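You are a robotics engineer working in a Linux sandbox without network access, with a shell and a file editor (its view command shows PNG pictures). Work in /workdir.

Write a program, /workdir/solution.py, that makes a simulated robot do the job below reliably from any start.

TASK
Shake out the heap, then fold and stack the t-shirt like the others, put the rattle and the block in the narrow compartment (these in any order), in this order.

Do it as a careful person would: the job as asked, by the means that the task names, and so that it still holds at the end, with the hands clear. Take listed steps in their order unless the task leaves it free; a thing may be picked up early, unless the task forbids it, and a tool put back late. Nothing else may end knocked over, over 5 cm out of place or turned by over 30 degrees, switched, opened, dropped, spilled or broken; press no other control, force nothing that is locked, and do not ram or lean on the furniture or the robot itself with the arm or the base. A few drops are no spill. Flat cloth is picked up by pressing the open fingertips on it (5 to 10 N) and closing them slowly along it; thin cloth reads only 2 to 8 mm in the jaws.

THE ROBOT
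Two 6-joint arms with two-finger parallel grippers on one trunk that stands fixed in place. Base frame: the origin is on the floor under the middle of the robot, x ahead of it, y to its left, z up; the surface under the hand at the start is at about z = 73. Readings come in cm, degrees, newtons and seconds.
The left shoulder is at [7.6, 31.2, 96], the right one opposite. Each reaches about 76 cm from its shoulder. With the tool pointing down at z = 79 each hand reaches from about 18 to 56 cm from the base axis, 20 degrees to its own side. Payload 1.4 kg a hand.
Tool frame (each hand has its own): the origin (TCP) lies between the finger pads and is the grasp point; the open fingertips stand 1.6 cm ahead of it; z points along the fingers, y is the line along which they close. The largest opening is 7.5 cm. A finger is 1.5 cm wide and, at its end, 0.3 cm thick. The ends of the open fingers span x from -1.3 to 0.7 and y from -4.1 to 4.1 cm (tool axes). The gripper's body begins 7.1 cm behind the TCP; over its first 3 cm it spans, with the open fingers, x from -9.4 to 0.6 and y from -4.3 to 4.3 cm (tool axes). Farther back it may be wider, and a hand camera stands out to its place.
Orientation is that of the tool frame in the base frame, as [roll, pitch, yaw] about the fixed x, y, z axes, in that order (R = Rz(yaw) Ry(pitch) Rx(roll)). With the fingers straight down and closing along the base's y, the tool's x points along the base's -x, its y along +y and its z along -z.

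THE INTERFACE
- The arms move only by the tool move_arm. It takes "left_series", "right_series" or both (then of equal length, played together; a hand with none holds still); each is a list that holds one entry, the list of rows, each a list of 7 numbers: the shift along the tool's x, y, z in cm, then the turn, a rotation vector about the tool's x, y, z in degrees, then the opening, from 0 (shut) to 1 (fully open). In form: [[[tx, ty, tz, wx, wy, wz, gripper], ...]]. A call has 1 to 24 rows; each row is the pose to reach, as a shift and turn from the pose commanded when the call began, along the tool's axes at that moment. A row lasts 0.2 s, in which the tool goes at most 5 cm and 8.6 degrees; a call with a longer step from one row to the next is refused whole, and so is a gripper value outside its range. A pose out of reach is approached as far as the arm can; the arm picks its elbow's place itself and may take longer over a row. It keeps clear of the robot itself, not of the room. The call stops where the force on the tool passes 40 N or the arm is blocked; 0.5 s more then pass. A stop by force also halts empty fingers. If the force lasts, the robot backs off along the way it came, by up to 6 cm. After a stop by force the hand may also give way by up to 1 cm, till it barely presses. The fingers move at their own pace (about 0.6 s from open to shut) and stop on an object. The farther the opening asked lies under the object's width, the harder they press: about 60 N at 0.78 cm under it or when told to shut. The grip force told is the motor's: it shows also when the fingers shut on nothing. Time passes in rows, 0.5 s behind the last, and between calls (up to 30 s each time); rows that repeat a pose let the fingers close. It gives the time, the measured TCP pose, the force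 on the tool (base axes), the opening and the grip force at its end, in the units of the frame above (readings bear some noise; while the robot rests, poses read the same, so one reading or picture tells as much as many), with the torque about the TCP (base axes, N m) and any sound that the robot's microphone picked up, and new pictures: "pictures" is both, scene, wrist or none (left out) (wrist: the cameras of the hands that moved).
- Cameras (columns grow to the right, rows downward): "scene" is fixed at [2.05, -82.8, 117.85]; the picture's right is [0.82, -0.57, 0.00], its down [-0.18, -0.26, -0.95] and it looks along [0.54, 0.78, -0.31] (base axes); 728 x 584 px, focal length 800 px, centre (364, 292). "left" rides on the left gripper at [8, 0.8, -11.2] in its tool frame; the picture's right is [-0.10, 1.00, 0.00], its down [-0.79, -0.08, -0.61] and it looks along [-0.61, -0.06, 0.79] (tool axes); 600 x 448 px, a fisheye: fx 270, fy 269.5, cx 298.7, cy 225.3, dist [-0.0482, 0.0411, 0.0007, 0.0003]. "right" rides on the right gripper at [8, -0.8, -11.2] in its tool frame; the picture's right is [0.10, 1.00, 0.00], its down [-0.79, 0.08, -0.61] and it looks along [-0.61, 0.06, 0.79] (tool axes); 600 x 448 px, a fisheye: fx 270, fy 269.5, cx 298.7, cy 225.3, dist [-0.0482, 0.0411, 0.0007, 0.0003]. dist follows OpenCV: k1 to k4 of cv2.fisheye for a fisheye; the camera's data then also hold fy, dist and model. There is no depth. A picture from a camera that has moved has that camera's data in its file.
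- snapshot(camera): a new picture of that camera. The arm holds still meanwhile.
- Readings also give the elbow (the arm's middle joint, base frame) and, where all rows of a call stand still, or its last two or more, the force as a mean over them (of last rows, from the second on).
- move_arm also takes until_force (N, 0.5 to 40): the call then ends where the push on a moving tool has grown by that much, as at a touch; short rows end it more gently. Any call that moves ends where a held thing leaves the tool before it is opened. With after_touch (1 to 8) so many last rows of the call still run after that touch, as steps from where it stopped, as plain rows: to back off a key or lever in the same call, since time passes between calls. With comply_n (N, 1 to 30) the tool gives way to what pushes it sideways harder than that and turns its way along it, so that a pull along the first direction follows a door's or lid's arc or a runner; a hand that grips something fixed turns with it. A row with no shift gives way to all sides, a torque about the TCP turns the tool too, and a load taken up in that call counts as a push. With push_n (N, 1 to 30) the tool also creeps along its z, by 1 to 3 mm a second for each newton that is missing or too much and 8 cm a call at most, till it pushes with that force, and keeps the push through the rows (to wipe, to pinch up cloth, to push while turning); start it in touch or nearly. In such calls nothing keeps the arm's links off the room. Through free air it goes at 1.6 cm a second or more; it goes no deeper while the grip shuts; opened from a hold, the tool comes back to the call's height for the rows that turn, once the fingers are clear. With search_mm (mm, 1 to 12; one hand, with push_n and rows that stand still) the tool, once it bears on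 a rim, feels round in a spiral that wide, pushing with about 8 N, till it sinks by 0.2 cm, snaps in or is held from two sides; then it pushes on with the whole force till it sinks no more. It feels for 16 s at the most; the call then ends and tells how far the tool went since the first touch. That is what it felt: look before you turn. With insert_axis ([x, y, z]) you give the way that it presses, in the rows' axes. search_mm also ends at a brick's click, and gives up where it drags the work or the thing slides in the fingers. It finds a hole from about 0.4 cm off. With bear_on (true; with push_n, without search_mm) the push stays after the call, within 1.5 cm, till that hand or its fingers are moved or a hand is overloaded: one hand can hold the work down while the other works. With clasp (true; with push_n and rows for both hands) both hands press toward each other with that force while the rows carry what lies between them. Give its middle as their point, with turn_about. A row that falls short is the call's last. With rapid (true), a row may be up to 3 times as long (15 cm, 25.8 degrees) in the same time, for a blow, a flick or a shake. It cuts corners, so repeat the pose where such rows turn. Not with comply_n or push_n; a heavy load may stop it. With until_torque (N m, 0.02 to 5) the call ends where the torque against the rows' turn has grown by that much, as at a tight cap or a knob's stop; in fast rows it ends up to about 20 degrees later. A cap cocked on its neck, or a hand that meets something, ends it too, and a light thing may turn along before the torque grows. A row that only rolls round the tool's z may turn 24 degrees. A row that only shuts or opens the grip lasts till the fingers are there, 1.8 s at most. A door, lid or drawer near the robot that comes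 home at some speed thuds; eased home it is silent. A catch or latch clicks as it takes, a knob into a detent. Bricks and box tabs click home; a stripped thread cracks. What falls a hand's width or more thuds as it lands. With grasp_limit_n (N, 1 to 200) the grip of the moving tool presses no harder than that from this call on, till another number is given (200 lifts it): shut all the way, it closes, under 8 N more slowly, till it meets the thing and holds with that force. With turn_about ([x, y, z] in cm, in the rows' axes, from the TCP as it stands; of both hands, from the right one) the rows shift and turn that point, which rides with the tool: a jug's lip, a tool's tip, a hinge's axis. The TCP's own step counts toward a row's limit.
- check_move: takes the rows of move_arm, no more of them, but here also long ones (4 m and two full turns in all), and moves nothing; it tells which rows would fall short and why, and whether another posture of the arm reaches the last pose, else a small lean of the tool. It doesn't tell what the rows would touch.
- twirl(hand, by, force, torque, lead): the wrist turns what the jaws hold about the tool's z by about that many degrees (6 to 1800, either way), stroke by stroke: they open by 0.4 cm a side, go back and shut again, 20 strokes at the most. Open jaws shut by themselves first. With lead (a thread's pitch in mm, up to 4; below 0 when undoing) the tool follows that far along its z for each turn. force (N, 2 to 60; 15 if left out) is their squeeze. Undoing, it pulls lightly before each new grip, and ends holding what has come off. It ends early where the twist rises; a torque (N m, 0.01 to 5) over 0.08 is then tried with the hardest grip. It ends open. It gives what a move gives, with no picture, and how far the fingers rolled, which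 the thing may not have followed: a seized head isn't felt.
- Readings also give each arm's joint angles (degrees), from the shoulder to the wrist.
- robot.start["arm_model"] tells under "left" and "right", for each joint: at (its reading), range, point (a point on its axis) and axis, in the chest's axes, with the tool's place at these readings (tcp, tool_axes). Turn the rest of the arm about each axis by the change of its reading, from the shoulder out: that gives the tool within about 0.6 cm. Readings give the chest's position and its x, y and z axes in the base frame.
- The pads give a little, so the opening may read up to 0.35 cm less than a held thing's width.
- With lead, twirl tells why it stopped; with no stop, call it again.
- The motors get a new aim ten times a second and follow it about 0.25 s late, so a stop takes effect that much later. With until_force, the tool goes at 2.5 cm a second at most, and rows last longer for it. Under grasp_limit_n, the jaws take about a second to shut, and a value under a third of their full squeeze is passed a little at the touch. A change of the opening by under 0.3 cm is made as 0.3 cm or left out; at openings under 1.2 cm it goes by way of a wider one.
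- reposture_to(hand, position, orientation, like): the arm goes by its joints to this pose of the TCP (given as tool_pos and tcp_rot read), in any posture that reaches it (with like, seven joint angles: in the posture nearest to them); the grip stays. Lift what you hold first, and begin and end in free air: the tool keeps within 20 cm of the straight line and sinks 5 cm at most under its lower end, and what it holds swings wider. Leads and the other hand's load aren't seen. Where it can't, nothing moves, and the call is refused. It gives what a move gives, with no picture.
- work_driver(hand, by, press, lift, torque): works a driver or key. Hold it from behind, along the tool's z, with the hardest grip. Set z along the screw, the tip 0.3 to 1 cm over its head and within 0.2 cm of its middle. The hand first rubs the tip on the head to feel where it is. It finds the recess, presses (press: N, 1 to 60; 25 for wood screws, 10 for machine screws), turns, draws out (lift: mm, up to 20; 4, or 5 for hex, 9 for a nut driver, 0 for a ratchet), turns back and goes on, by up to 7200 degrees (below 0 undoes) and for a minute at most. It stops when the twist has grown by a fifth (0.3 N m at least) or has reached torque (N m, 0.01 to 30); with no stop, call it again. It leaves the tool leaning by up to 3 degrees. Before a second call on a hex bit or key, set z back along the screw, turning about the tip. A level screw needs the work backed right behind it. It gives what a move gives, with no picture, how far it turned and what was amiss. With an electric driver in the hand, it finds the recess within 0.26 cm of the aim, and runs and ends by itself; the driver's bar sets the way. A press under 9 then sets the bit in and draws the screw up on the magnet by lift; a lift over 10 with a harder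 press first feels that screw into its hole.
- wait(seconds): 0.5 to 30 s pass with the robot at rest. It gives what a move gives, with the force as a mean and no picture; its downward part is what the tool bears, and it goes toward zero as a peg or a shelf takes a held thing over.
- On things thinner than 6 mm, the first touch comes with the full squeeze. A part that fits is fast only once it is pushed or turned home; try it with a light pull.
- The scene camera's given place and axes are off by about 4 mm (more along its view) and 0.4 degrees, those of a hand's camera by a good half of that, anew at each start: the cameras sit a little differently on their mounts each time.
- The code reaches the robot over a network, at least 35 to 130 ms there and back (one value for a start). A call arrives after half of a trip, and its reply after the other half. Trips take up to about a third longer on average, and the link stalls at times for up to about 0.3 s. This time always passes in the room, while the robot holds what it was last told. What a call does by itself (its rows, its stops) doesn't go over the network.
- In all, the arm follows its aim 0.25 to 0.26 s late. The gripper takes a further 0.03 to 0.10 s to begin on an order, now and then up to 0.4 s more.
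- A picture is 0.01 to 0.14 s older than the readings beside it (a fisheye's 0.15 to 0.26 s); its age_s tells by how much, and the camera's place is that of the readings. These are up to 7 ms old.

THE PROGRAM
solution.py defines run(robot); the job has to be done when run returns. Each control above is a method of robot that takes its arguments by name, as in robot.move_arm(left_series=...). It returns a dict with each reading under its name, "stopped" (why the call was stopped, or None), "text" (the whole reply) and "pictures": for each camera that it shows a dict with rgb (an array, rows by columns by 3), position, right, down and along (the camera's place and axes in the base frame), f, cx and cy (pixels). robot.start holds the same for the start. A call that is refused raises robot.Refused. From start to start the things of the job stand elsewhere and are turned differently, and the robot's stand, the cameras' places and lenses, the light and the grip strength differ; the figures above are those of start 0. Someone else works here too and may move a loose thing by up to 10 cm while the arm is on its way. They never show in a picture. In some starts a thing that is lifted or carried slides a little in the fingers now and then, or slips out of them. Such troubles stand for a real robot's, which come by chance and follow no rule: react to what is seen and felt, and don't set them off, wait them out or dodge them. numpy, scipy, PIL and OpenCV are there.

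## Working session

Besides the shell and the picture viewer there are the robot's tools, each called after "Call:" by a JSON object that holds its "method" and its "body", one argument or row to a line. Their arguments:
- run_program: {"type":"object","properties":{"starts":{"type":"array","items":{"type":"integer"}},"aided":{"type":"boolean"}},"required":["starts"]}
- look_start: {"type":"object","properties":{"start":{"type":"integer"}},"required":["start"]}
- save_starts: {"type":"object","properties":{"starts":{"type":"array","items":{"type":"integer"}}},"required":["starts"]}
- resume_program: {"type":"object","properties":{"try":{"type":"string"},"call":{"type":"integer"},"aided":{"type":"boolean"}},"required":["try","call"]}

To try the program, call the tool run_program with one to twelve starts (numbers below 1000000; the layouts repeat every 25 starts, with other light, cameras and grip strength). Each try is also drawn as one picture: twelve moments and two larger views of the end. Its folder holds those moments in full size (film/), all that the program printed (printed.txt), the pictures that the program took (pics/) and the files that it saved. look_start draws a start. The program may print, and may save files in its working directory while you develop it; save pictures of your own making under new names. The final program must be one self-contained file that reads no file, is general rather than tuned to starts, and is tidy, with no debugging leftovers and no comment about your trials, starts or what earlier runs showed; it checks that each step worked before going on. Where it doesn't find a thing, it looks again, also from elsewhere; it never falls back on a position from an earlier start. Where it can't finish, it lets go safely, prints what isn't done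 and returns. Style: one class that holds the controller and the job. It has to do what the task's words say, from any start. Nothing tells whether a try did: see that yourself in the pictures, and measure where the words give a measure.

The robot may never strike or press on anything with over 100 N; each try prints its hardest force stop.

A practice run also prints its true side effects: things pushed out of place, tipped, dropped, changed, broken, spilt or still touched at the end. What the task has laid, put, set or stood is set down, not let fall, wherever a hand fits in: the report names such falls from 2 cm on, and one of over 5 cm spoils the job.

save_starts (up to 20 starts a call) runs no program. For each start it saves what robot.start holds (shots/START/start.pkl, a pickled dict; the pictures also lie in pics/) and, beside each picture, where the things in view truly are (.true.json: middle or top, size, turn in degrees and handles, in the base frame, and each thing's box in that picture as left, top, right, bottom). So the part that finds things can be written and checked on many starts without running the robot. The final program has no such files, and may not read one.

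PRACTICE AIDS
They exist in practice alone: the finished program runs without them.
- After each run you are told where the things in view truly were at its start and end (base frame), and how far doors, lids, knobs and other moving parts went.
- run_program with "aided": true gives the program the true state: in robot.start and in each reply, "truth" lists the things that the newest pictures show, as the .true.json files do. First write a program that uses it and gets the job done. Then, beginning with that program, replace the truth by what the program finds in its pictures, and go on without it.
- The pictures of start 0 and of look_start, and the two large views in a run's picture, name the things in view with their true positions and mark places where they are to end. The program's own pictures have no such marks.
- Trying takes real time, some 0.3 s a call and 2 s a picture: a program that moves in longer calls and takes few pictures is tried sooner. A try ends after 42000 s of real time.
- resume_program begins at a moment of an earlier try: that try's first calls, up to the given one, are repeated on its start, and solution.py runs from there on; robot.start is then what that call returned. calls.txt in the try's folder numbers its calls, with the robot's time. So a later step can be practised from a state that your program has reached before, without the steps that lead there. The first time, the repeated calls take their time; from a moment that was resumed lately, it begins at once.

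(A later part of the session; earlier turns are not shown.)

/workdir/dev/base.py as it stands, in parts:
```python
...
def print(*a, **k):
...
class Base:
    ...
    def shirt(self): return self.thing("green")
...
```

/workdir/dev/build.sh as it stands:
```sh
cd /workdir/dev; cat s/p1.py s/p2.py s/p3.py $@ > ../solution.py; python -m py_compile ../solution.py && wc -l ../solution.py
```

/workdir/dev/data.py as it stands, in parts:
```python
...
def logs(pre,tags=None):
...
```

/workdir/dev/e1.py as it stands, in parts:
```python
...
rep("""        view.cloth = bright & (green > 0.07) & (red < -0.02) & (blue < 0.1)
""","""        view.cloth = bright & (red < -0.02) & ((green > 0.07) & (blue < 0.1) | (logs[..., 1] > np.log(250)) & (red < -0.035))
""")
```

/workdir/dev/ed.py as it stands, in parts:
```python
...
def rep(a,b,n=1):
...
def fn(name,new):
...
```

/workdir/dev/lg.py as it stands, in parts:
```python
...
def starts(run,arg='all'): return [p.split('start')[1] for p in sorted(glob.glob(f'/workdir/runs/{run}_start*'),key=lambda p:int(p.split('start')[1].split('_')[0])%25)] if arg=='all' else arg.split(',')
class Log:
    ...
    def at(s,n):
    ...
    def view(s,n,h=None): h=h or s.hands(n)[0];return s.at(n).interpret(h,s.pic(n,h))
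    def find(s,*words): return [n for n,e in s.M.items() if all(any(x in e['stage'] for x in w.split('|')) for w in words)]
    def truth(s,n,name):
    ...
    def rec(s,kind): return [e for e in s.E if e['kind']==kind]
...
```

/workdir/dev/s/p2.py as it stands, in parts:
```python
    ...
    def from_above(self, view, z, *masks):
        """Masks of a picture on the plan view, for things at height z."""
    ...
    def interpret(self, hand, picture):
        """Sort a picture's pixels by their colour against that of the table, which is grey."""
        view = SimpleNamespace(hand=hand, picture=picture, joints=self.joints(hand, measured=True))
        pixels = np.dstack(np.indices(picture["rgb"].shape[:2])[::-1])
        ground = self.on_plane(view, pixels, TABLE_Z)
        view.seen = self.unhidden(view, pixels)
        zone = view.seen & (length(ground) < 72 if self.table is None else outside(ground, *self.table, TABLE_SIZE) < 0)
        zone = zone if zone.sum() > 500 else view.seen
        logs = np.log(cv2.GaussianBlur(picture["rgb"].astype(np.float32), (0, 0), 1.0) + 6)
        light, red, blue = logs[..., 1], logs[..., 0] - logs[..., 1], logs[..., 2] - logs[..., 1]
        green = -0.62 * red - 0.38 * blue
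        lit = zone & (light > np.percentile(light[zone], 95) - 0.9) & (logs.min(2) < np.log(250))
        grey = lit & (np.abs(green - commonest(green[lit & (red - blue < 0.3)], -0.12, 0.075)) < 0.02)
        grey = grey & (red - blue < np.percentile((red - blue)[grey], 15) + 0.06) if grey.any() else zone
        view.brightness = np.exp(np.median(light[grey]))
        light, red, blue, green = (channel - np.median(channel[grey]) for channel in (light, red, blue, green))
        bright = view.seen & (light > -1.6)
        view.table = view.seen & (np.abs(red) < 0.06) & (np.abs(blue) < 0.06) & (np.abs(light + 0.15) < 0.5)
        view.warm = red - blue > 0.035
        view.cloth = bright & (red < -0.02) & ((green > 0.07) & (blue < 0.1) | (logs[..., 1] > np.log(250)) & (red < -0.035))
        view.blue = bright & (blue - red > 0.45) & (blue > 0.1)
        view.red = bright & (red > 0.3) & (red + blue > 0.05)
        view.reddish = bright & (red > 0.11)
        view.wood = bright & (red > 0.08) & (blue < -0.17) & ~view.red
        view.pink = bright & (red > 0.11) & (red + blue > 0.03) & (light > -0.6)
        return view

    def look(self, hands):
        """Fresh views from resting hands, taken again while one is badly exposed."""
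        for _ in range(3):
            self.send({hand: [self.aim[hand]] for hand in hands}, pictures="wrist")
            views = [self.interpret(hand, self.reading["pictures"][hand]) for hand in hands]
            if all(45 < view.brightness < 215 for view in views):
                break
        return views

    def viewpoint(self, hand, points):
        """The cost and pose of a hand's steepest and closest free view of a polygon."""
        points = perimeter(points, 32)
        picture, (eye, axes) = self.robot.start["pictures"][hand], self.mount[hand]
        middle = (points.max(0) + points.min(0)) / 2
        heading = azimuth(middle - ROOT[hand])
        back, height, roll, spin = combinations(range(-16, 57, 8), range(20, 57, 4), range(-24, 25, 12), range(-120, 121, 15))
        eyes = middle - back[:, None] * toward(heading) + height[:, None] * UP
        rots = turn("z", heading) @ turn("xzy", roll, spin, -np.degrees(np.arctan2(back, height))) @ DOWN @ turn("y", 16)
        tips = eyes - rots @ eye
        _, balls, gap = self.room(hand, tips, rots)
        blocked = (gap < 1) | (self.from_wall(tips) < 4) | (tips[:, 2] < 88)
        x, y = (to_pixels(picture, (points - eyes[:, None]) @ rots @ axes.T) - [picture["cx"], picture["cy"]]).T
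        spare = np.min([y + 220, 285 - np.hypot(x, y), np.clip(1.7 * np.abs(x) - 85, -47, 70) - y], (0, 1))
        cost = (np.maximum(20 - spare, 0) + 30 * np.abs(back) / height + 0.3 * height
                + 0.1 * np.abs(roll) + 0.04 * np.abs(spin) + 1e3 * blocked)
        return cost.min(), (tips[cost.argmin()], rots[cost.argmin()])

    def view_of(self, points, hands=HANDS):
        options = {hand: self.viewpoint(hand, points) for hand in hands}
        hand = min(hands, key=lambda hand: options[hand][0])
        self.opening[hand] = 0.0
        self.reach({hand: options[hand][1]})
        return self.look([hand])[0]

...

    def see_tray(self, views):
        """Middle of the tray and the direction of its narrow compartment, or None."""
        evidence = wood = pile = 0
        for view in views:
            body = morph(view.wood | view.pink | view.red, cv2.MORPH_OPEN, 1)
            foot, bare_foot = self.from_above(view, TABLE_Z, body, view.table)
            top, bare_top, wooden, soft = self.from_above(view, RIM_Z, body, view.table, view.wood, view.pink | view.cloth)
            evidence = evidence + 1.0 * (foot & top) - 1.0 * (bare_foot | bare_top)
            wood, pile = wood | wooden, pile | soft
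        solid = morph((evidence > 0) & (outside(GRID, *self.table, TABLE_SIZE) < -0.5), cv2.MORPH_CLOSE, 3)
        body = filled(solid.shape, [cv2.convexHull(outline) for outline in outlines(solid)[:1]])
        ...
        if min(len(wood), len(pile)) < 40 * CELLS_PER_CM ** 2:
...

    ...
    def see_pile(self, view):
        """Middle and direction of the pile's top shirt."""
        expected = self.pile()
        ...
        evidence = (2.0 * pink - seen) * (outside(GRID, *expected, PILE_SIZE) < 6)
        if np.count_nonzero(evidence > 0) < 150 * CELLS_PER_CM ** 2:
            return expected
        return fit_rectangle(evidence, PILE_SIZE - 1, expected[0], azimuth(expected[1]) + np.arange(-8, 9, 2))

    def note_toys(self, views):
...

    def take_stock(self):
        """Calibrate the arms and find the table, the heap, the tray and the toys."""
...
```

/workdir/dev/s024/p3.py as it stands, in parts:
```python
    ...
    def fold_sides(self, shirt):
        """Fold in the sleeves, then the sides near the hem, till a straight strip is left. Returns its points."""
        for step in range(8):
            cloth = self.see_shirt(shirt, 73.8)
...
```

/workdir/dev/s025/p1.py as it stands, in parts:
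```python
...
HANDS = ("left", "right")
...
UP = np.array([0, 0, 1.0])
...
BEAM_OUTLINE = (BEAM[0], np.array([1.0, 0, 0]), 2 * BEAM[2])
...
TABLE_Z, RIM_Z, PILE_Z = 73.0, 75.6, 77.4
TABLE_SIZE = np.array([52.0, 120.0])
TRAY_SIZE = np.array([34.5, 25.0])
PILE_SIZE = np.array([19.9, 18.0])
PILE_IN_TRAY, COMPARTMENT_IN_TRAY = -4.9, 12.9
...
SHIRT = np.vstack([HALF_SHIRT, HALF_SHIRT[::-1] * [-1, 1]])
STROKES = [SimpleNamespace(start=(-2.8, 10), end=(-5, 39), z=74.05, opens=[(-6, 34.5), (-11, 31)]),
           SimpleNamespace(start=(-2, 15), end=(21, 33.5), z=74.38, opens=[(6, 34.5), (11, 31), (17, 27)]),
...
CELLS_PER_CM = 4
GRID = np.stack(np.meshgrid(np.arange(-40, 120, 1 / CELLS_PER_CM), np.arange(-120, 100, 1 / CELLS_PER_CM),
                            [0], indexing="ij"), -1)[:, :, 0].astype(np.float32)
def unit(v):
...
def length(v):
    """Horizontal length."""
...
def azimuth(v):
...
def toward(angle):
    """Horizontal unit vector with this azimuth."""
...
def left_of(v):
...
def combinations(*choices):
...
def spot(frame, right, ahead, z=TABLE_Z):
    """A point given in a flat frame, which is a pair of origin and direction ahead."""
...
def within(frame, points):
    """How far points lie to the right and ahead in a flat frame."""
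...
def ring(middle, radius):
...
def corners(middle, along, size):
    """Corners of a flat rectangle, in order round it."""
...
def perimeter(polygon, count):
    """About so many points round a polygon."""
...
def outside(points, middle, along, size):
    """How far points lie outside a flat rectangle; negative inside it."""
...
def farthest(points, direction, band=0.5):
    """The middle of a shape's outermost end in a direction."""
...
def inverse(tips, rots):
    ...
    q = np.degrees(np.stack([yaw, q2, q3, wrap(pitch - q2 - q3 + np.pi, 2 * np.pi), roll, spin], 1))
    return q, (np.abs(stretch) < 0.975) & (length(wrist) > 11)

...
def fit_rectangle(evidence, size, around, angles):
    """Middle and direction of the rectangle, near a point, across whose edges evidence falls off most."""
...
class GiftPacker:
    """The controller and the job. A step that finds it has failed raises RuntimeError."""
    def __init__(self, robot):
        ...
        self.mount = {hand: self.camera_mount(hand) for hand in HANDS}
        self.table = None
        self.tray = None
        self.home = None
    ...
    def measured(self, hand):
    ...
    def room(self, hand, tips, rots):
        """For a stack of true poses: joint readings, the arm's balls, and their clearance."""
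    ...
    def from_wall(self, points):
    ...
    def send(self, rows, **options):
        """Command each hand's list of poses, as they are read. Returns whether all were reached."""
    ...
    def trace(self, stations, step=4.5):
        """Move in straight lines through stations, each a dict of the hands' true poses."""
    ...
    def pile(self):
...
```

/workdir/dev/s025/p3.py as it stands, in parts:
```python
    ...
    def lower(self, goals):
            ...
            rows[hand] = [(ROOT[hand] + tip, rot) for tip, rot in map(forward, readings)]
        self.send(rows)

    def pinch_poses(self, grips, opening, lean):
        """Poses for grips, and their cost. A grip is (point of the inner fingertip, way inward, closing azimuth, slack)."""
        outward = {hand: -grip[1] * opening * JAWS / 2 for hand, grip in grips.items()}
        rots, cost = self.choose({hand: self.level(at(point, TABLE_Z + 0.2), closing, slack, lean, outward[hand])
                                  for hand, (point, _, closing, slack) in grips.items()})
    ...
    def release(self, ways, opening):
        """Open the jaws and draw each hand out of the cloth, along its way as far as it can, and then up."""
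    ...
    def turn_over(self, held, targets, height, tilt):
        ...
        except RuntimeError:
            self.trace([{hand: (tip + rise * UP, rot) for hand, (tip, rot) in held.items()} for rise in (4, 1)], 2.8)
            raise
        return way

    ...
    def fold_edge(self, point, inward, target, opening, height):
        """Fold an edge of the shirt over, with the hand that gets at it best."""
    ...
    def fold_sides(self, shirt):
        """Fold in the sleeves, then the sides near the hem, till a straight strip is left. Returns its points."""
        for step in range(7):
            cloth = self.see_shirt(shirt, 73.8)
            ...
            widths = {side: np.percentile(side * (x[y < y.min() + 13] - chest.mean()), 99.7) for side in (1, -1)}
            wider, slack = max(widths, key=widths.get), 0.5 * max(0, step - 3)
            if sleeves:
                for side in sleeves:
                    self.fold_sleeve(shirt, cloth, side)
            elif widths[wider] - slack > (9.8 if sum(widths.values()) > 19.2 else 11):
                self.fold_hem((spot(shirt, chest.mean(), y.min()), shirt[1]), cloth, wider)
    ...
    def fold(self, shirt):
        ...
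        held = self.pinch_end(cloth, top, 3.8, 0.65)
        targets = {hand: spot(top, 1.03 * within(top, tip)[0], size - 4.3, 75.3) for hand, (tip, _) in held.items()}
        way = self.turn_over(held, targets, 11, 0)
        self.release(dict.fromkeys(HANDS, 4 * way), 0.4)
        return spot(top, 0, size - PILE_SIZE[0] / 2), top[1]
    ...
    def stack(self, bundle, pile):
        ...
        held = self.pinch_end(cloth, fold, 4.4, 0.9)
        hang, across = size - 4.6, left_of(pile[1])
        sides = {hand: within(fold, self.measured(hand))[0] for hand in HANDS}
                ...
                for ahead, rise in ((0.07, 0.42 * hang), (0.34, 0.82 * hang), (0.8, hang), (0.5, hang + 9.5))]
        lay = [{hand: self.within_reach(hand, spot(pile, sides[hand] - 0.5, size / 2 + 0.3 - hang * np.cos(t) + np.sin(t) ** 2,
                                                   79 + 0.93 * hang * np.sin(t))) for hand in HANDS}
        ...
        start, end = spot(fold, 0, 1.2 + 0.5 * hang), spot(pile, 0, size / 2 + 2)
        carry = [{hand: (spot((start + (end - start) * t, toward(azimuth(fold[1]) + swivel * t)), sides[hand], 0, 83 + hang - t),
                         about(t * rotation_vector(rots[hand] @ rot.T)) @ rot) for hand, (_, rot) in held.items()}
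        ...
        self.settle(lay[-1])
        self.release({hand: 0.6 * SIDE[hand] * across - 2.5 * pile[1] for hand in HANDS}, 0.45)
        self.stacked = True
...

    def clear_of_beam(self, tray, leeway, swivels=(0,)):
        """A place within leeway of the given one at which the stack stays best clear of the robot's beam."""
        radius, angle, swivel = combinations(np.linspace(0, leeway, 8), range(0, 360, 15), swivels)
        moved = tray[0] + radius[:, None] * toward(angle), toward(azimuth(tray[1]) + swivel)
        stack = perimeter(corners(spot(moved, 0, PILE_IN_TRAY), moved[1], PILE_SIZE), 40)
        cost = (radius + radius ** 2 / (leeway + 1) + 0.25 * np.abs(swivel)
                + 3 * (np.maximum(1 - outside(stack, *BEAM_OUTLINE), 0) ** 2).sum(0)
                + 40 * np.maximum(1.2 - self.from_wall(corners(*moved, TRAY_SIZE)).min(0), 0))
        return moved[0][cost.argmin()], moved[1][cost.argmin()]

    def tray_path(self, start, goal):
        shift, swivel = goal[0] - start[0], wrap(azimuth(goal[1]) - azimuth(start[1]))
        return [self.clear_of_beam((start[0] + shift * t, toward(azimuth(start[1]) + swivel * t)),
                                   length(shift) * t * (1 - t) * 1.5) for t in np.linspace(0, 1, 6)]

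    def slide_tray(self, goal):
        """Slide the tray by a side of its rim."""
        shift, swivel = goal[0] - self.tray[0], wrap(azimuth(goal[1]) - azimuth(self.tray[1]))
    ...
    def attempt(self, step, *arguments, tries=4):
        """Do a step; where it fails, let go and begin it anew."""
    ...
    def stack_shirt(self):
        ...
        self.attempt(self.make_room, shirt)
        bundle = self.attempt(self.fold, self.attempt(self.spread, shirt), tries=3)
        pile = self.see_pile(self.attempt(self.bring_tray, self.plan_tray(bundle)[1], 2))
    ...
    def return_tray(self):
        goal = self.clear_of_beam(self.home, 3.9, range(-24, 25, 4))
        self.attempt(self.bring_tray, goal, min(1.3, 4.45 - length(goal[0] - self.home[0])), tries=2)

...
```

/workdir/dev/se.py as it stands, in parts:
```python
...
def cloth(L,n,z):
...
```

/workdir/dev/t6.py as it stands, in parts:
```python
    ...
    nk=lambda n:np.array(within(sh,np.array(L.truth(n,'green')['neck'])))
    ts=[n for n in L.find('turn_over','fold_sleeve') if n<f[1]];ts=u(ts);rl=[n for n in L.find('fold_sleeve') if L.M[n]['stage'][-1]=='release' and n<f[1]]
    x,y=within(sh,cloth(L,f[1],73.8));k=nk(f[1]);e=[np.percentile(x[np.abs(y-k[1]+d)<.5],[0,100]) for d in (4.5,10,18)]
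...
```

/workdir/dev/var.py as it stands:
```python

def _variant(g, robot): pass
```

View /tmp/v.png

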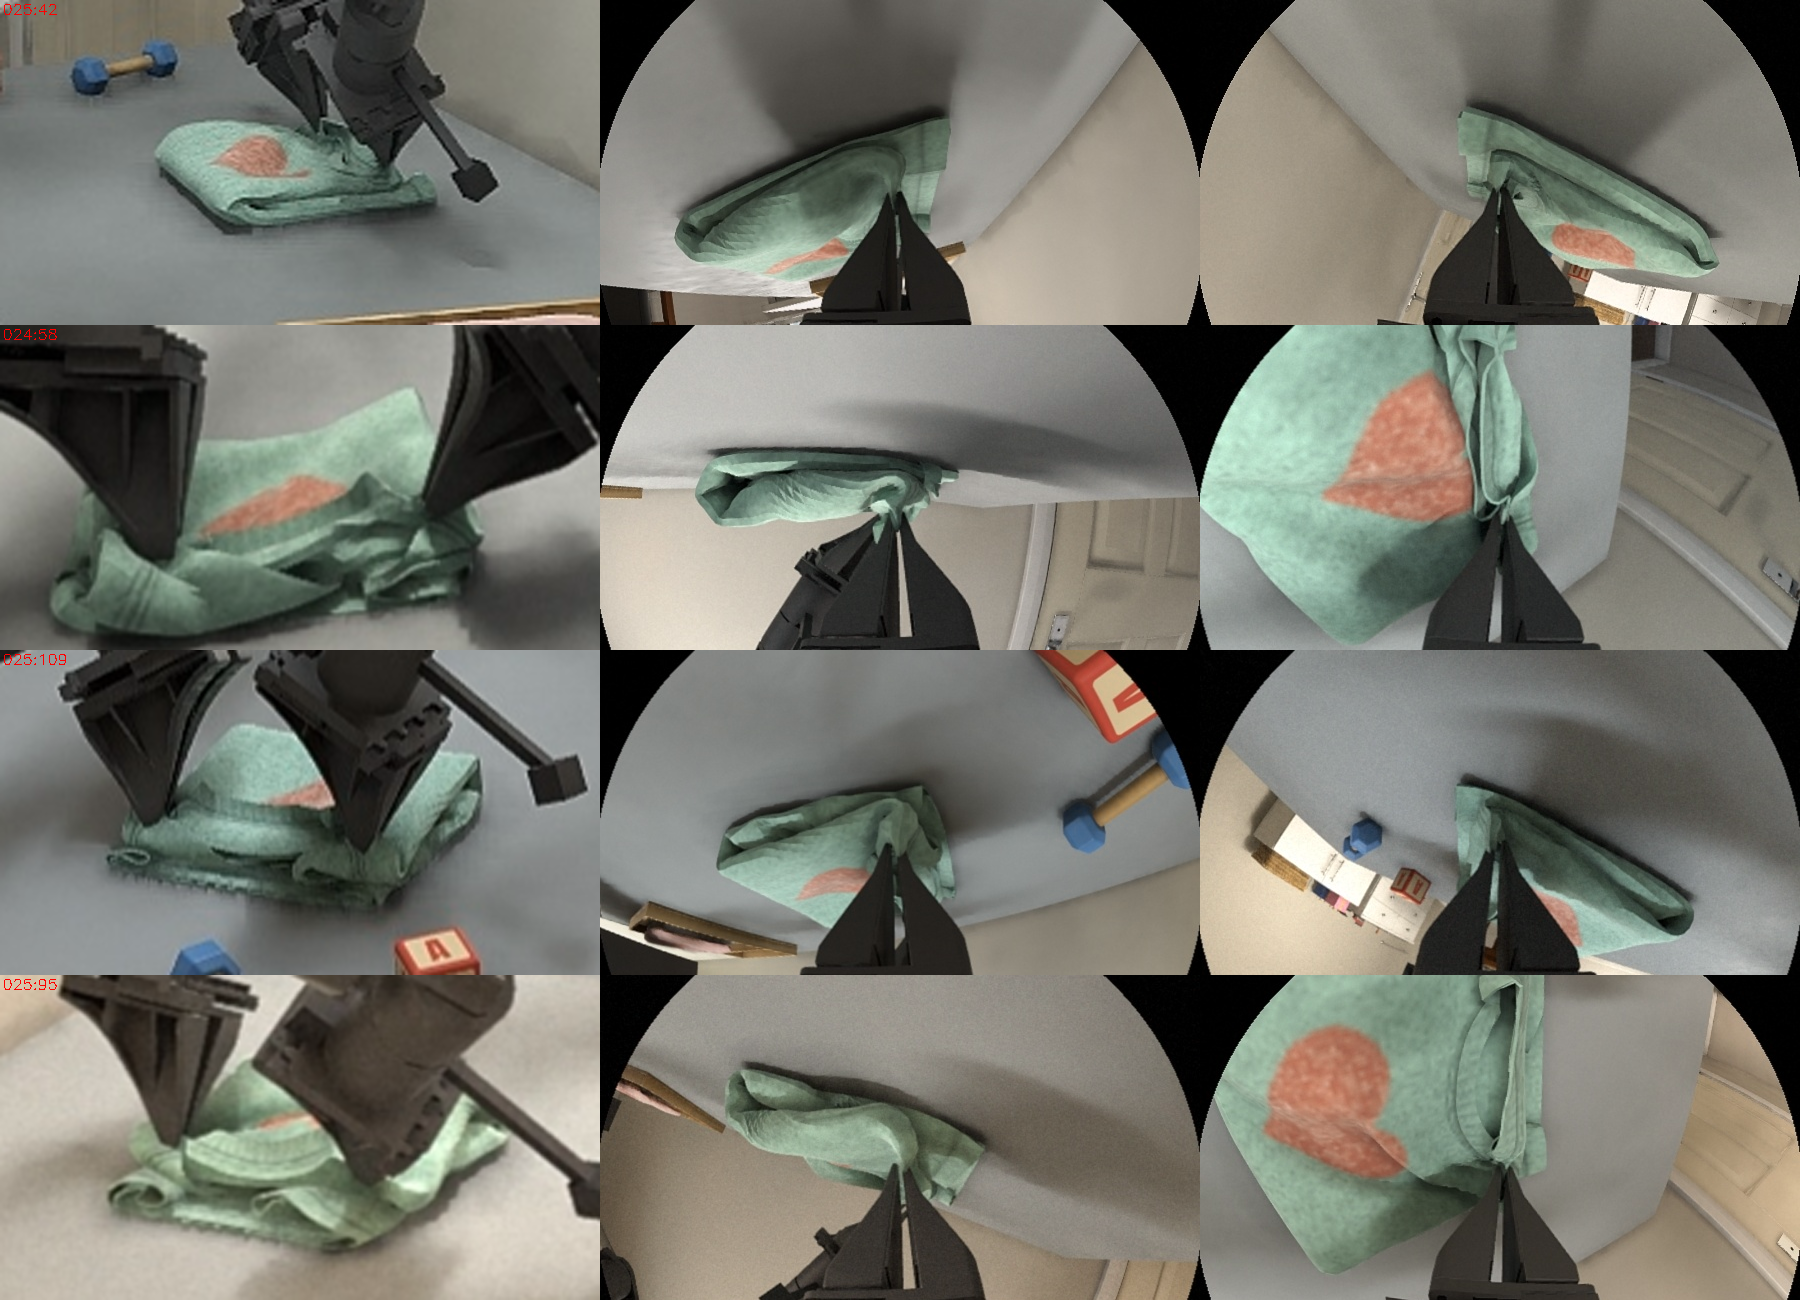

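```bash
cd /workdir/dev; cat > t10.py <<'E'
from lg import *
def tr(L,n):
    T=L.truth(n,'narrow');a=toward(T['yaw']+90);return at(np.array(T['top'])-COMPARTMENT_IN_TRAY*a,0),a
for run in sys.argv[1].split(','):
  for s in starts(run):
    L=Log(run,s);ST=L.rec('see_tray');H=[e for e in ST if 'take_stock' in e['stage']][-1];E=ST[-1]
    n0=[n for n in L.find('look','take_stock','view_of')];n0=[n for n in n0 if n+1 not in n0][0]
    v=L.view(n0);g=L.at(H['n']+1);one=g.see_tray([v]);t0,t1=tr(L,n0),tr(L,E['n']);d=t1[0]-t0[0]
    P=L.truth(n0,'folded');pc=np.array(within(t0,np.array(P['centre'])))
    stack=lambda t:perimeter(corners(spot(t,*pc),t[1],PILE_SIZE),80)
    print(run,s,int(s)%25,'true %.1f'%length(d),'errA',(E['out'][0]-H['out'][0]-d)[:2],'errB',(E['out'][0]-one[0]-d)[:2] if one else None,'turn %.0f %.0f'%(azimuth(t1[1])-azimuth(t0[1]),azimuth(E['out'][1])-azimuth(H['out'][1])),'pile',pc,'gap %.1f -> %.1f'%tuple(outside(stack(t),*BEAM_OUTLINE).min() for t in (t0,t1)))
E
python t10.py 024,025 | cut -c1-200
```

```text
024 76 1 true 1.1 errA [0.1 0.2] errB [-0.   0.1] turn 1 1 pile [ 0.4 -4.8] gap 22.7 -> 21.8
024 53 3 true 0.8 errA [ 0.1 -0.2] errB [ 0.  -0.1] turn -2 -1 pile [ 0.4 -4.9] gap 10.7 -> 10.5
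024 54 4 true 3.3 errA [-0.2 -0.1] errB [ 0.1 -0.2] turn 0 1 pile [ 0.4 -4.9] gap -4.2 -> -0.9
024 81 6 true 3.5 errA [0.6 0.1] errB [-0.3  0. ] turn 3 3 pile [ 0.3 -4.9] gap -6.0 -> -3.7
024 58 8 true 3.0 errA [0.3 0.1] errB [0.1 0.1] turn 2 2 pile [ 0.4 -4.9] gap -0.8 -> 2.0
024 84 9 true 2.7 errA [-0.2  0.2] errB [-0.4 -0. ] turn -1 -0 pile [ 0.2 -4.8] gap -11.3 -> -8.6
024 60 10 true 0.4 errA [ 0.5 -0. ] errB [ 0.4 -0.3] turn -1 -1 pile [ 0.5 -4.9] gap 3.1 -> 2.7
024 37 12 true 0.4 errA [-0.1  0.3] errB [-0.2  0.2] turn 1 1 pile [ 0.4 -4.8] gap 21.5 -> 21.0
024 64 14 true 0.1 errA [-0.   0.1] errB [0. 0.] turn 0 0 pile [ 0.2 -4.8] gap 12.5 -> 12.5
024 66 16 true 0.5 errA [-0.   0.3] errB [-0.  -0.1] turn -1 -0 pile [ 0.3 -4.9] gap 22.2 -> 21.7
024 69 19 true 0.6 errA [0.3 0.3] errB [0.3 0.1] turn 0 -0 pile [ 0.3 -4.8] gap 8.9 -> 9.2
024 73 23 true 1.1 errA [-0.2 -0.1] errB [-0. -0.] turn 1 1 pile [ 0.4 -4.8] gap 20.1 -> 19.4
025 50 0 true 0.0 errA [-0.2 -0.1] errB [ 0.3 -0.1] turn 0 -0 pile [ 0.3 -4.8] gap 17.9 -> 17.9
025 152 2 true 0.4 errA [-0.   0.2] errB [ 0. -0.] turn 0 -0 pile [ 0.3 -4.8] gap 6.3 -> 6.6
025 55 5 true 0.0 errA [-0.5  0.2] errB [-0.2  0. ] turn 0 -1 pile [ 0.5 -4.8] gap 22.3 -> 22.3
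025 106 6 true 3.8 errA [ 0.1 -0.1] errB [-0.2  0.1] turn -3 -3 pile [ 0.3 -4.9] gap -6.0 -> -3.1
025 134 9 true 3.4 errA [-0.   0.1] errB [-0.   0.1] turn -23 -22 pile [ 0.2 -4.8] gap -11.3 -> -4.8
025 109 9 true 3.8 errA [0.1 0.3] errB [-0.4  0. ] turn -23 -22 pile [ 0.2 -4.8] gap -11.3 -> -4.4
025 63 13 true 3.3 errA [-0.3  0.1] errB [-0.4  0.1] turn 0 1 pile [ 0.2 -4.8] gap -1.6 -> 0.8
025 65 15 true 1.0 errA [-0.6 -0.2] errB [-0.5 -0.2] turn 0 0 pile [ 0.3 -4.8] gap 9.3 -> 9.3
025 42 17 true 0.5 errA [0.  0.3] errB [-0.2 -0.1] turn 0 1 pile [ 0.3 -4.8] gap 20.9 -> 20.4
025 94 19 true 0.2 errA [0.4 0.3] errB [-0.   0.1] turn -1 0 pile [ 0.3 -4.8] gap 8.9 -> 8.7
025 95 20 true 4.7 errA [-0.3  0.5] errB [-0.   0.2] turn 3 3 pile [ 0.4 -4.8] gap -1.6 -> 2.2
025 46 21 true 0.6 errA [-0.6  0.8] errB [-0.   0.4] turn 0 -0 pile [ 0.5 -4.8] gap 8.1 -> 8.8
```

```bash
cd /workdir/dev; cat > t11.py <<'E'
from lg import *
def tr(L,n):
    T=L.truth(n,'narrow');a=toward(T['yaw']+90);return at(np.array(T['top'])-COMPARTMENT_IN_TRAY*a,0),a
for run,s in (('025','106'),('024','81'),('025','109'),('024','54')):
    L=Log(run,s);g=L.at(30);t=tr(L,5);print(s,t[0],azimuth(t[1]),'wall',g.from_wall(corners(*t,TRAY_SIZE)),'table az',azimuth(g.table[1]),'beam corner in pile',np.array(within((spot(t,.3,-4.85),t[1]),np.array([16,-44,0]))))
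    r,a,w=combinations(np.arange(0,4.75,.1),range(0,360,5),range(-28,29,2));m=(t[0]+r[:,None]*toward(a),toward(azimuth(t[1])+w));pc=spot(m,.3,-4.85)
    gap=outside(perimeter(corners(pc,m[1],PILE_SIZE),80),*BEAM_OUTLINE).min(0);gap=np.minimum(gap,outside(np.array([16,-44,0.]),pc,m[1],PILE_SIZE));wall=g.from_wall(corners(*m,TRAY_SIZE)).min(0);pd=length(pc-spot(t,.3,-4.85))
    for R,W,T in ((3.9,1.2,24),(4.3,.5,26),(4.7,0,28),(4.7,-9,28)):
        ok=(r<=R)&(pd<=R+.2)&(wall>W)&(abs(w)<=T);i=np.where(ok,gap,-99).argmax();print('  ',R,W,T,'gap %.1f r %.1f az %d turn %d pile %.1f'%(gap[i],r[i],a[i],w[i],pd[i]),'corner',np.array(within((pc[i],m[1][i]),np.array([16,-44,0]))))
E
python t11.py; python - <<'E'
import cv2,numpy as np,glob
ims=[cv2.imread(sorted(glob.glob(f'/workdir/runs/{r}/film/*'))[-1]) for r in ('025_start106','025_start109')]
print(ims[0].shape);cv2.imwrite('/tmp/v.png',np.hstack(ims))
E
```

```text
106 [ 16.4 -51.4   0. ] -54.0 wall [10.4 14.1 48.2 44.5] table az -45.5 beam corner in pile [-4.3 -1.4]
   3.9 1.2 24 gap -3.4 r 3.8 az 290 turn 2 pile 3.9 corner [-5.7 -4.8]
   4.3 0.5 26 gap -3.1 r 4.3 az 270 turn -4 pile 4.1 corner [-6.1 -5.3]
   4.7 0 28 gap -2.8 r 4.7 az 280 turn -28 pile 4.7 corner [-0.7 -7.2]
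   4.7 -9 28 gap -2.8 r 4.7 az 280 turn -28 pile 4.7 corner [-0.7 -7.2]
81 [ 16.4 -51.4   0. ] -54.0 wall [11.2 15.3 49.3 45.2] table az -44.5 beam corner in pile [-4.3 -1.4]
   3.9 1.2 24 gap -3.4 r 3.8 az 290 turn 2 pile 3.9 corner [-5.7 -4.8]
   4.3 0.5 26 gap -3.1 r 4.3 az 270 turn -4 pile 4.1 corner [-6.1 -5.3]
   4.7 0 28 gap -2.8 r 4.7 az 280 turn -28 pile 4.7 corner [-0.7 -7.2]
   4.7 -9 28 gap -2.8 r 4.7 az 280 turn -28 pile 4.7 corner [-0.7 -7.2]
109 [ 21.4 -37.5   0. ] -48.00000000000001 wall [ 8.6  9.9 44.4 43. ] table az -45.0 beam corner in pile [8.  6.1]
   3.9 1.2 24 gap -5.7 r 2.9 az 325 turn -24 pile 4.1 corner [8.6 7. ]
   4.3 0.5 26 gap -5.0 r 2.8 az 340 turn -26 pile 4.5 corner [8.9 8. ]
   4.7 0 28 gap -4.4 r 3.3 az 330 turn -28 pile 4.9 corner [8.9 7.6]
   4.7 -9 28 gap -4.4 r 3.3 az 330 turn -28 pile 4.9 corner [8.9 7.6]
54 [ 18.1 -55.6   0. ] -37.0 wall [15.1 11.6 45.7 49.2] table az -45.0 beam corner in pile [-8.3 -3.8]
   3.9 1.2 24 gap 2.0 r 2.4 az 295 turn 24 pile 4.1 corner [-13.1  -1.3]
   4.3 0.5 26 gap 2.7 r 2.6 az 290 turn 26 pile 4.5 corner [-13.6  -0.8]
   4.7 0 28 gap 3.4 r 2.7 az 280 turn 28 pile 4.9 corner [-14.    0.1]
   4.7 -9 28 gap 3.4 r 2.7 az 280 turn 28 pile 4.9 corner [-14.    0.1]
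(400, 640, 3)
```

View /tmp/v.png

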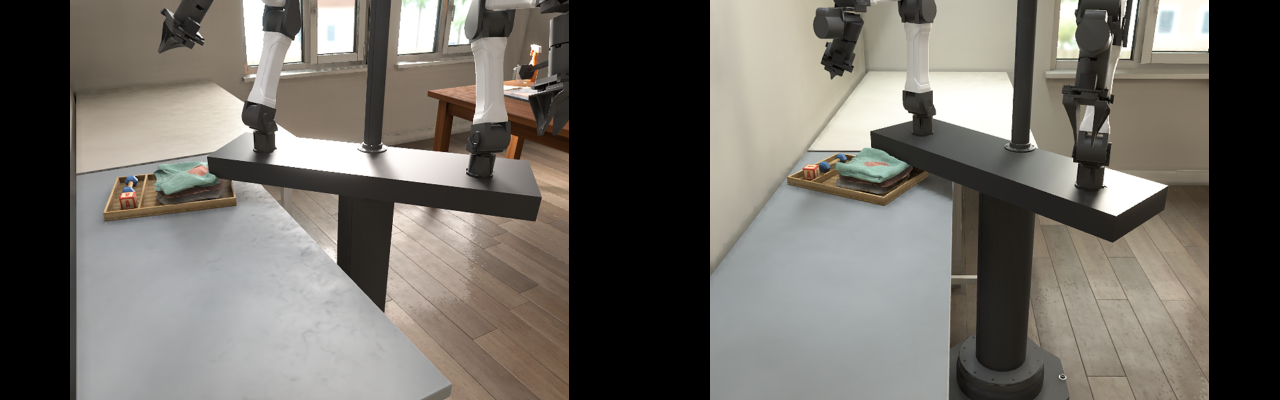

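```bash
cd /workdir/dev; cat > t12.py <<'E'
from lg import *
R=[]
for run in sys.argv[1].split(','):
  for s in starts(run):
    L=Log(run,s)
    if not L.rec('see_pile'): continue
    P=L.rec('see_pile')[-1];n=P['n'];t=[e for e in L.rec('see_tray') if e['n']<=n][-1]['out'];T=L.truth(n,'folded');c=np.array(T['centre'])
    v=L.view(n);area=(L.g.from_above(v,PILE_Z,v.pink)[0]&(outside(GRID,spot(t,0,PILE_IN_TRAY),t[1],PILE_SIZE)<6)).sum()/16
    g=L.g;sh=L.rec('plan_shirt')[0]['out']
    R.append([*within(P['out'],c),azimuth(P['out'][1])-T['yaw']-90,*within((spot(t,0,PILE_IN_TRAY),t[1]),c),azimuth(t[1])-T['yaw']-90,area])
    print(s,np.array(R[-1]),'shirt',[round(g.viewpoint(h,spot(sh,*SHIRT.T))[0]) for h in HANDS],'heap',[round(g.viewpoint(h,ring(at(np.array(L.truth(3,'green')['centre']),75),16))[0]) for h in HANDS],'tray',[round(g.viewpoint(h,at(corners(*t,TRAY_SIZE+6),RIM_Z))[0]) for h in HANDS])
np.set_printoptions(precision=2);print(np.mean(R,0),np.std(R,0))
E
python t12.py 024,025; cat ed.py
```

```text
76 [ -0.4   0.4   0.7   0.2  -0.2  -1.3 297.7] shirt [37, 35] heap [25, 25] tray [35, 30]
53 [ -0.3   0.7   1.2  -0.    0.6  -0.8 293.9] shirt [31, 34] heap [20, 19] tray [40, 32]
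54 [ -0.1   0.6   0.9   0.2   0.1  -1.1 303.2] shirt [34, 30] heap [30, 19] tray [40, 37]
81 [  0.1   0.5   1.5   0.7   0.2  -0.5 303.4] shirt [32, 31] heap [31, 19] tray [40, 28]
58 [ -0.2   0.7   0.2   0.1  -0.1  -1.8 298.7] shirt [36, 34] heap [36, 19] tray [40, 36]
60 [ -0.1   0.5   1.    0.2   0.2  -1.  299.1] shirt [36, 30] heap [36, 19] tray [40, 41]
37 [ -0.4   0.9   0.3  -0.1   0.3  -1.7 309.1] shirt [32, 35] heap [25, 21] tray [40, 28]
64 [ -0.3   0.    0.7   0.   -0.3  -1.3 253.6] shirt [31, 34] heap [20, 20] tray [35, 30]
66 [ -0.2   0.5   0.9   0.1  -0.1  -1.1 306.9] shirt [32, 32] heap [31, 20] tray [40, 37]
69 [  0.3   0.8   2.2   0.6   0.2   0.2 218.4] shirt [32, 31] heap [36, 19] tray [40, 35]
73 [ -0.6   0.7  -1.2  -0.1   0.2  -1.2 297.7] shirt [38, 35] heap [20, 25] tray [35, 31]
152 [ -0.7   1.3   0.2  -0.4   1.   -1.8 299. ] shirt [31, 34] heap [25, 19] tray [40, 32]
106 [  0.1   0.5   1.6   0.4   0.2  -0.4 305.6] shirt [32, 30] heap [31, 19] tray [40, 28]
134 [ -0.4  -0.1  -0.7   0.2  -0.4  -0.7 299.5] shirt [32, 34] heap [25, 22] tray [38, 30]
109 [ -0.3  -0.1  -0.7   0.   -0.4  -0.7 312.6] shirt [32, 34] heap [25, 22] tray [35, 28]
63 [ -0.1   1.1   0.5   0.2   0.5  -1.5 304.9] shirt [33, 30] heap [31, 20] tray [40, 34]
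65 [  0.3   0.1   0.1   0.6  -0.2   0.1 307. ] shirt [33, 31] heap [31, 19] tray [40, 28]
42 [  0.    0.3   0.1   0.6   0.1  -1.9 299.3] shirt [33, 35] heap [25, 25] tray [35, 30]
94 [ -0.1   0.5   1.2   0.2  -0.   -0.8 159.2] shirt [33, 31] heap [36, 19] tray [40, 34]
95 [ -0.3   1.2  -1.4   0.    0.9  -1.4 296.8] shirt [32, 34] heap [31, 20] tray [40, 36]
46 [ -0.1   0.6  -1.8  -0.1   0.6  -1.8 107.8] shirt [31, 34] heap [25, 19] tray [38, 28]
[ -0.17   0.57   0.37   0.18   0.16  -1.06 279.69] [ 0.25  0.37  1.03  0.27  0.38  0.59 52.28]
import glob
def rep(a,b,n=1):
    hits=[f for f in sorted(glob.glob('/workdir/dev/s/p?.py')) if a in open(f).read()]
    assert hits and (n==0 or sum(open(f).read().count(a) for f in hits)==n),('no unique match',a[:70],hits)
    for f in hits: t=open(f).read().replace(a,b);open(f,'w').write(t)
def fn(name,new):
    import re
    for f in sorted(glob.glob('/workdir/dev/s/p?.py')):
        L=open(f).read().split('\n')
        for i,l in enumerate(L):
            m=re.match(r'( *)def %s\('%name,l)
            if m:
                j=i+1
                while j<len(L) and (not L[j].strip() or L[j].startswith(m[1]+' ')): j+=1
                while not L[j-1].strip(): j-=1
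                if '@staticmethod' in L[i-1]: i-=1
                open(f,'w').write('\n'.join(L[:i]+(new.strip('\n').split('\n') if new else [])+L[j+(not new):]));return
    raise Exception('no fn '+name)
```

```bash
cd /workdir/dev; cat > e2.py <<'E'
from ed import *
# exposure
rep("""        view.cloth = bright & (red < -0.02) & ((green > 0.07) & (blue < 0.1) | (logs[..., 1] > np.log(250)) & (red < -0.035))
""","""        clipped = logs[..., 1] > np.log(250)
        view.cloth = bright & ((green > 0.07) & (red < -0.02) & (blue < 0.1) | clipped & (red < -0.035))
""")
fn('look','''
    def look(self, hands):
        """Fresh views from resting hands; the best of a few where they are badly exposed."""
        views = {hand: [] for hand in hands}
        for _ in range(3):
            self.send({hand: [self.aim[hand]] for hand in hands}, pictures="wrist")
            for hand in hands:
                views[hand].append(self.interpret(hand, self.reading["pictures"][hand]))
                self.glare[hand] += 0.3 * (views[hand][-1].glare - self.glare[hand])
            best = [min(views[hand], key=lambda view: view.glare) for hand in hands]
            if all(view.glare < 20 for view in best):
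                break
        return best
''')
rep("view.brightness = np.exp(np.median(light[grey]))","view.glare = max(0, abs(np.exp(np.median(light[grey])) - 127) - 63)")
rep("        self.table = None\n","        self.glare = dict.fromkeys(HANDS, 0.0)\n        self.table = None\n")
rep("hand = min(hands, key=lambda hand: options[hand][0])","hand = min(hands, key=lambda hand: options[hand][0] + 0.7 * self.glare[hand])")
rep("""        if np.count_nonzero(evidence > 0) < 150 * CELLS_PER_CM ** 2:
            return expected
        return fit_rectangle(evidence, PILE_SIZE - 1, expected[0], azimuth(expected[1]) + np.arange(-8, 9, 2))
""","""        if np.count_nonzero(evidence > 0) < 265 * CELLS_PER_CM ** 2:
            return expected
        body = fit_rectangle(evidence, PILE_SIZE - 1, expected[0], azimuth(expected[1]) + np.arange(-8, 9, 1))
        return spot(body, 0, 0.4), body[1]
""")
rep('''"""Middle and direction of the pile's top shirt."""''','''"""Middle and direction of the pile's top shirt, or of its place in the tray where glare hides it."""''')
# stretch
rep("np.abs(stretch) < 0.975","np.abs(stretch) < 0.945")
rep("""        _, balls, gap = self.room(hand, tips, rots)
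        blocked = (gap < 1) | (self.from_wall(tips) < 4) | (tips[:, 2] < 88)""","""        q, _, gap = self.room(hand, tips, rots)
        blocked = (gap < 1) | (self.from_wall(tips) < 4) | (tips[:, 2] < 88) | (q[:, 2] < 42)""")
# press
rep("""        self.send(rows)

    def pinch_poses""","""        self.send(rows)
        for hand in goals:
            if self.reading[hand + "_force"][2] > 22:
                self.send({hand: [rows[hand][-3]]})

    def pinch_poses""")
rep("""            self.trace([{hand: (tip + rise * UP, rot) for hand, (tip, rot) in held.items()} for rise in (4, 1)], 2.8)
            raise
""","""            if max(length(self.measured(hand) - targets[hand]) for hand in held) > 3:
                self.trace([{hand: (tip + rise * UP, rot) for hand, (tip, rot) in held.items()} for rise in (4, 1)], 2.8)
                raise
""")
# collar
rep("STROKES = [","COLLAR_OUTLINE = np.array([(0, 0.2), (2, 0.4), (3.5, 0.9), (4.5, 1.4), (5.5, 1.0), (7, 0.1)])\nSTROKES = [")
fn('fold_sleeve','''
    @staticmethod
    def face_collar(cloth, shirt):
        """The shirt's frame, turned toward the notch of its collar if the outline shows that."""
        x, y = within(shirt, cloth)
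        places, span = np.arange(-4, 4.1, 0.25), np.arange(-6, 6.1, 0.25)
        top = np.array([[np.max(y[np.abs(x - place - step) < 0.2], initial=0) for step in span] for place in places])
        misfit = np.polyfit(span, (top - np.interp(np.abs(span), *COLLAR_OUTLINE.T)).T, 1, full=True)[1] / len(span)
        offset = places[misfit.argmin()] if misfit.min() < 0.08 else 0
        return shirt[0], unit(36 * shirt[1] - offset * left_of(shirt[1]))

    def fold_sleeve(self, shirt, cloth, side):
        """Carry a sleeve across the chest, which folds that side of the shirt in."""
        out = spot((0, shirt[1]), 0.97 * side, -0.26, 0)
        chest = (np.abs(within(shirt, cloth)[1] - 27) < 2) & (outside(cloth, *self.table, TABLE_SIZE) < -1.5)
        point = farthest(cloth[chest], out, 2) - 2.6 * out
        x, y = within(shirt, point)
        crease, slant, z = (9.05, 1.5, 75.8) if side > 0 else (-8.85, 2.3, 75.2)
        self.fold_edge(point, -out, spot(shirt, 2 * crease - x, y + slant, z), 0.5, 0.7 * (abs(x) - 8))
''')
rep("for step in range(7):","for step in range(8):")
rep("max(0, step - 3)","max(0, step - 4)")
rep("""                for side in sleeves:
                    self.fold_sleeve(shirt, cloth, side)
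""","""                self.fold_sleeve(self.face_collar(cloth, shirt), cloth, sleeves[0])
""")
# half fold, stack
rep("size - 4.3, 75.3)","size - 3.2, 76.2)")
rep("self.release(dict.fromkeys(HANDS, 4 * way), 0.4)","self.release(dict.fromkeys(HANDS, 3.3 * way + 0.3 * UP), 0.4)")
rep("""        hang, across = size - 4.6, left_of(pile[1])""","""        size = max(size, 19.3)
        hang, across = size - 4.6, left_of(pile[1])""")
rep("sides[hand] - 0.5, size / 2 + 0.3 - hang","sides[hand] - 0.2, size / 2 - 0.25 - hang")
rep("83 + hang - t)","83.6 + hang - t)")
rep("across - 2.5 * pile[1]","across - 1.8 * pile[1]")
# tray
fn('clear_of_beam','''
    def clear_of_beam(self, tray, leeway, swivels=(0,)):
        """A place within leeway of the given one at which the stack stays best clear of the robot's beam."""
        radius, angle, swivel = combinations(np.linspace(0, leeway, 8), range(0, 360, 15), swivels)
        moved = tray[0] + radius[:, None] * toward(angle), toward(azimuth(tray[1]) + swivel)
        stack = perimeter(corners(spot(moved, 0, PILE_IN_TRAY), moved[1], PILE_SIZE), 40)
        shift = self.tray_shift(moved, tray)
        cost = (shift + shift ** 2 / (leeway + 1) + 1e4 * (shift > leeway + 0.01) + 0.15 * np.abs(swivel)
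                + 3 * (np.maximum(1 - outside(stack, *BEAM_OUTLINE), 0) ** 2).sum(0)
                + 40 * np.maximum(1.2 - self.from_wall(corners(*moved, TRAY_SIZE)).min(0), 0))
        return moved[0][cost.argmin()], moved[1][cost.argmin()]

    @staticmethod
    def tray_shift(tray, other):
        """How far the tray's middle, or the pile in it, lies from where it does at another place."""
        return np.maximum(*(length(spot(tray, 0, ahead) - spot(other, 0, ahead)) for ahead in (0, PILE_IN_TRAY)))
''')
rep("self.clear_of_beam(self.home, 3.9,","self.clear_of_beam(self.home, 3.5,")
rep("min(1.3, 4.45 - length(goal[0] - self.home[0]))","min(1.3, 4 - self.tray_shift(goal, self.home))")
rep("self.attempt(self.spread, shirt), tries=3)","self.attempt(self.spread, shirt, tries=3), tries=3)")
E
python e2.py; grep -n "brightness" s/*.py; sed -i 's/"plan_shirt align/"plan_shirt face_collar align/' wrap.py; cat > t8.py <<'E'
from lg import *
import time
D=pickle.load(open('/tmp/nk.pkl','rb'));f=(0*UP,np.array([0,1.,0]))
for s,d in D:
    o=[]
    for (x,y),k in d: t=time.time();r=GiftPacker.face_collar(spot(f,x,y),f);o+=[k[0],r[1][0]*36]
    print(s,np.array(o),'%.2f'%(time.time()-t),end=' | ')
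E
python t8.py; cat dall.sh; bash dall.sh 2>&1 | cut -c1-200 | tail -60
```

```text
76 [0.5 1.  0.2 0.7] 0.03 | 53 [-1.2 -0.7 -0.8 -0.2] 0.03 | 54 [-1.1 -0.7 -0.1  0.5] 0.03 | 81 [-2.  -1.7 -2.4 -2.2] 0.03 | 58 [-1.1 -0.7 -1.4 -1. ] 0.03 | 60 [-0.9 -0.5 -0.1  0.2] 0.03 | 37 [-0.1 -1.  -1.4 -2. ] 0.03 | 64 [-0.9 -1.  -0.2 -0.2] 0.02 | 66 [1.2 1.2 1.1 1.5] 0.03 | 73 [-0.5 -0.5 -0.1 -0.2] 0.03 | 50 [-0.8 -1.  -0.6 -0.5] 0.03 | 152 [-1.2 -1.5 -1.6 -2. ] 0.03 | 106 [-1.2 -0.7 -0.3  0. ] 0.02 | 134 [-0.6 -0.5 -0.5 -0.2] 0.02 | 109 [0.8 0.2 0.6 0.2] 0.03 | 63 [-2.  -1.2 -1.5 -0.7] 0.02 | 65 [-1.1 -1.   0.4  0.5] 0.02 | 42 [-0.7 -0.7 -1.3 -1.2] 0.02 | 94 [-0.8 -0.7  0.1  0.2] 0.02 | 95 [-1.4 -1.  -1.3 -0.7] 0.02 | 46 [-0.6 -1.2 -0.4 -0.7] 0.03 | export OMP_NUM_THREADS=1 OPENBLAS_NUM_THREADS=1; cd /workdir/dev
sed "s#/tmp/v.png#/tmp/v1.png#" dry2.py > /tmp/dry2a.py
python /tmp/dry2a.py "[4,6,8,9,10,13,15,19,20,16]" > /tmp/a.txt & python dry2.py "[0,1,2,3,5,7,11,12,14,17,18,21,22,23,24]" > /tmp/b.txt; wait; cat /tmp/a.txt /tmp/b.txt
python -c "
import cv2,numpy as np;cv2.imwrite('/tmp/v.png',np.vstack([cv2.imread('/tmp/v1.png'),cv2.imread('/tmp/v.png')]))"
4 a 225 T 387+23 toys 4 fold=5/5,g6.9 stack=10/10,g3.1 lay=12:53/0:1 
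6 a 220 T 420+25 toys 5 fold=0/0,g5.4 stack=5/10,g5.4 lay=6:47/0:17 
8 a 220 T 420+24 toys 4 fold=0/5,g5.4 stack=0/15,g5.2 lay=6:48/0:21 
9 a 220 T 399+23 toys 5 fold=5/15,g5.8 stack=0/5,g5.4 lay=0:38/0:21 
10 a 225 T 416+23 toys 4 fold=4/5,g6.9 stack=10/10,g3.9 lay=6:47/0:6 
13 a 225 T 391+22 toys 4 fold=0/0,g5.5 stack=10/10,g4.4 lay=6:47/0:9 
15 a 225 T 394+22 toys 4 fold=0/0,g6.2 stack=0/20,g4.3 lay=6:48/0:17 
19 a 225 T 423+23 toys 4 fold=5/5,g5.7 stack=5/30,g5.2 lay=4:41/0:33 
20 a 215 T 410+23 toys 4 fold=0/0,g5.5 stack=0/5,g5.5 lay=6:48/0:18 
16 a 180 T 382+22 toys 4 fold=0/0,g6.8 stack=0/0,g7.8 lay=6:40/15:35 
0 a 170 T 427+25 toys 6 fold=0/0,g7.2 stack=0/0,g7.9 lay=0:34/11:24 
1 a 170 T 418+25 toys 6 fold=0/0,g7.2 stack=0/0,g7.1 lay=3:38/0:29 
2 a 180 T 432+25 toys 6 fold=10/15,g9.3 stack=0/0,g7.8 lay=0:34/11:24 
3 a 180 T 422+24 toys 5 fold=9/14,g9.5 stack=0/0,g7.5 lay=0:34/11:25 
5 a 180 T 428+25 toys 6 fold=0/0,g6.8 stack=0/0,g7.8 lay=0:34/0:34 
7 a 180 T 428+25 toys 6 fold=0/0,g6.8 stack=0/0,g7.8 lay=0:34/0:34 
11 a 175 T 401+25 toys 6 fold=0/0,g7.0 stack=0/0,g7.9 lay=0:34/12:23 
12 a 175 T 407+24 toys 5 fold=0/0,g6.9 stack=0/0,g8.0 lay=0:34/12:24 
14 a 180 T 423+24 toys 6 fold=9/14,g9.5 stack=0/0,g7.5 lay=0:34/0:33 
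17 a 170 T 406+23 toys 5 fold=0/0,g7.2 stack=0/0,g7.1 lay=0:34/0:29 
18 a 180 T 415+24 toys 4 fold=0/0,g7.0 stack=0/0,g7.5 lay=0:34/0:34 
21 a 180 T 422+24 toys 6 fold=10/15,g9.3 stack=0/0,g7.8 lay=0:34/0:34 
22 a 180 T 409+23 toys 5 fold=0/0,g6.8 stack=0/0,g7.8 lay=0:33/12:23 
23 a 170 T 402+23 toys 5 fold=0/0,g7.0 stack=0/0,g7.9 lay=0:34/0:34 
24 a 180 T 411+24 toys 4 fold=10/15,g9.3 stack=0/0,g7.8 lay=0:34/0:34 
```

```bash
cd /workdir/dev; bash build.sh wrap.py var.py; cp -r s s026; python -c "import ast;ast.parse(open('/workdir/solution.py').read())"
```

```text
1624 ../solution.py
```

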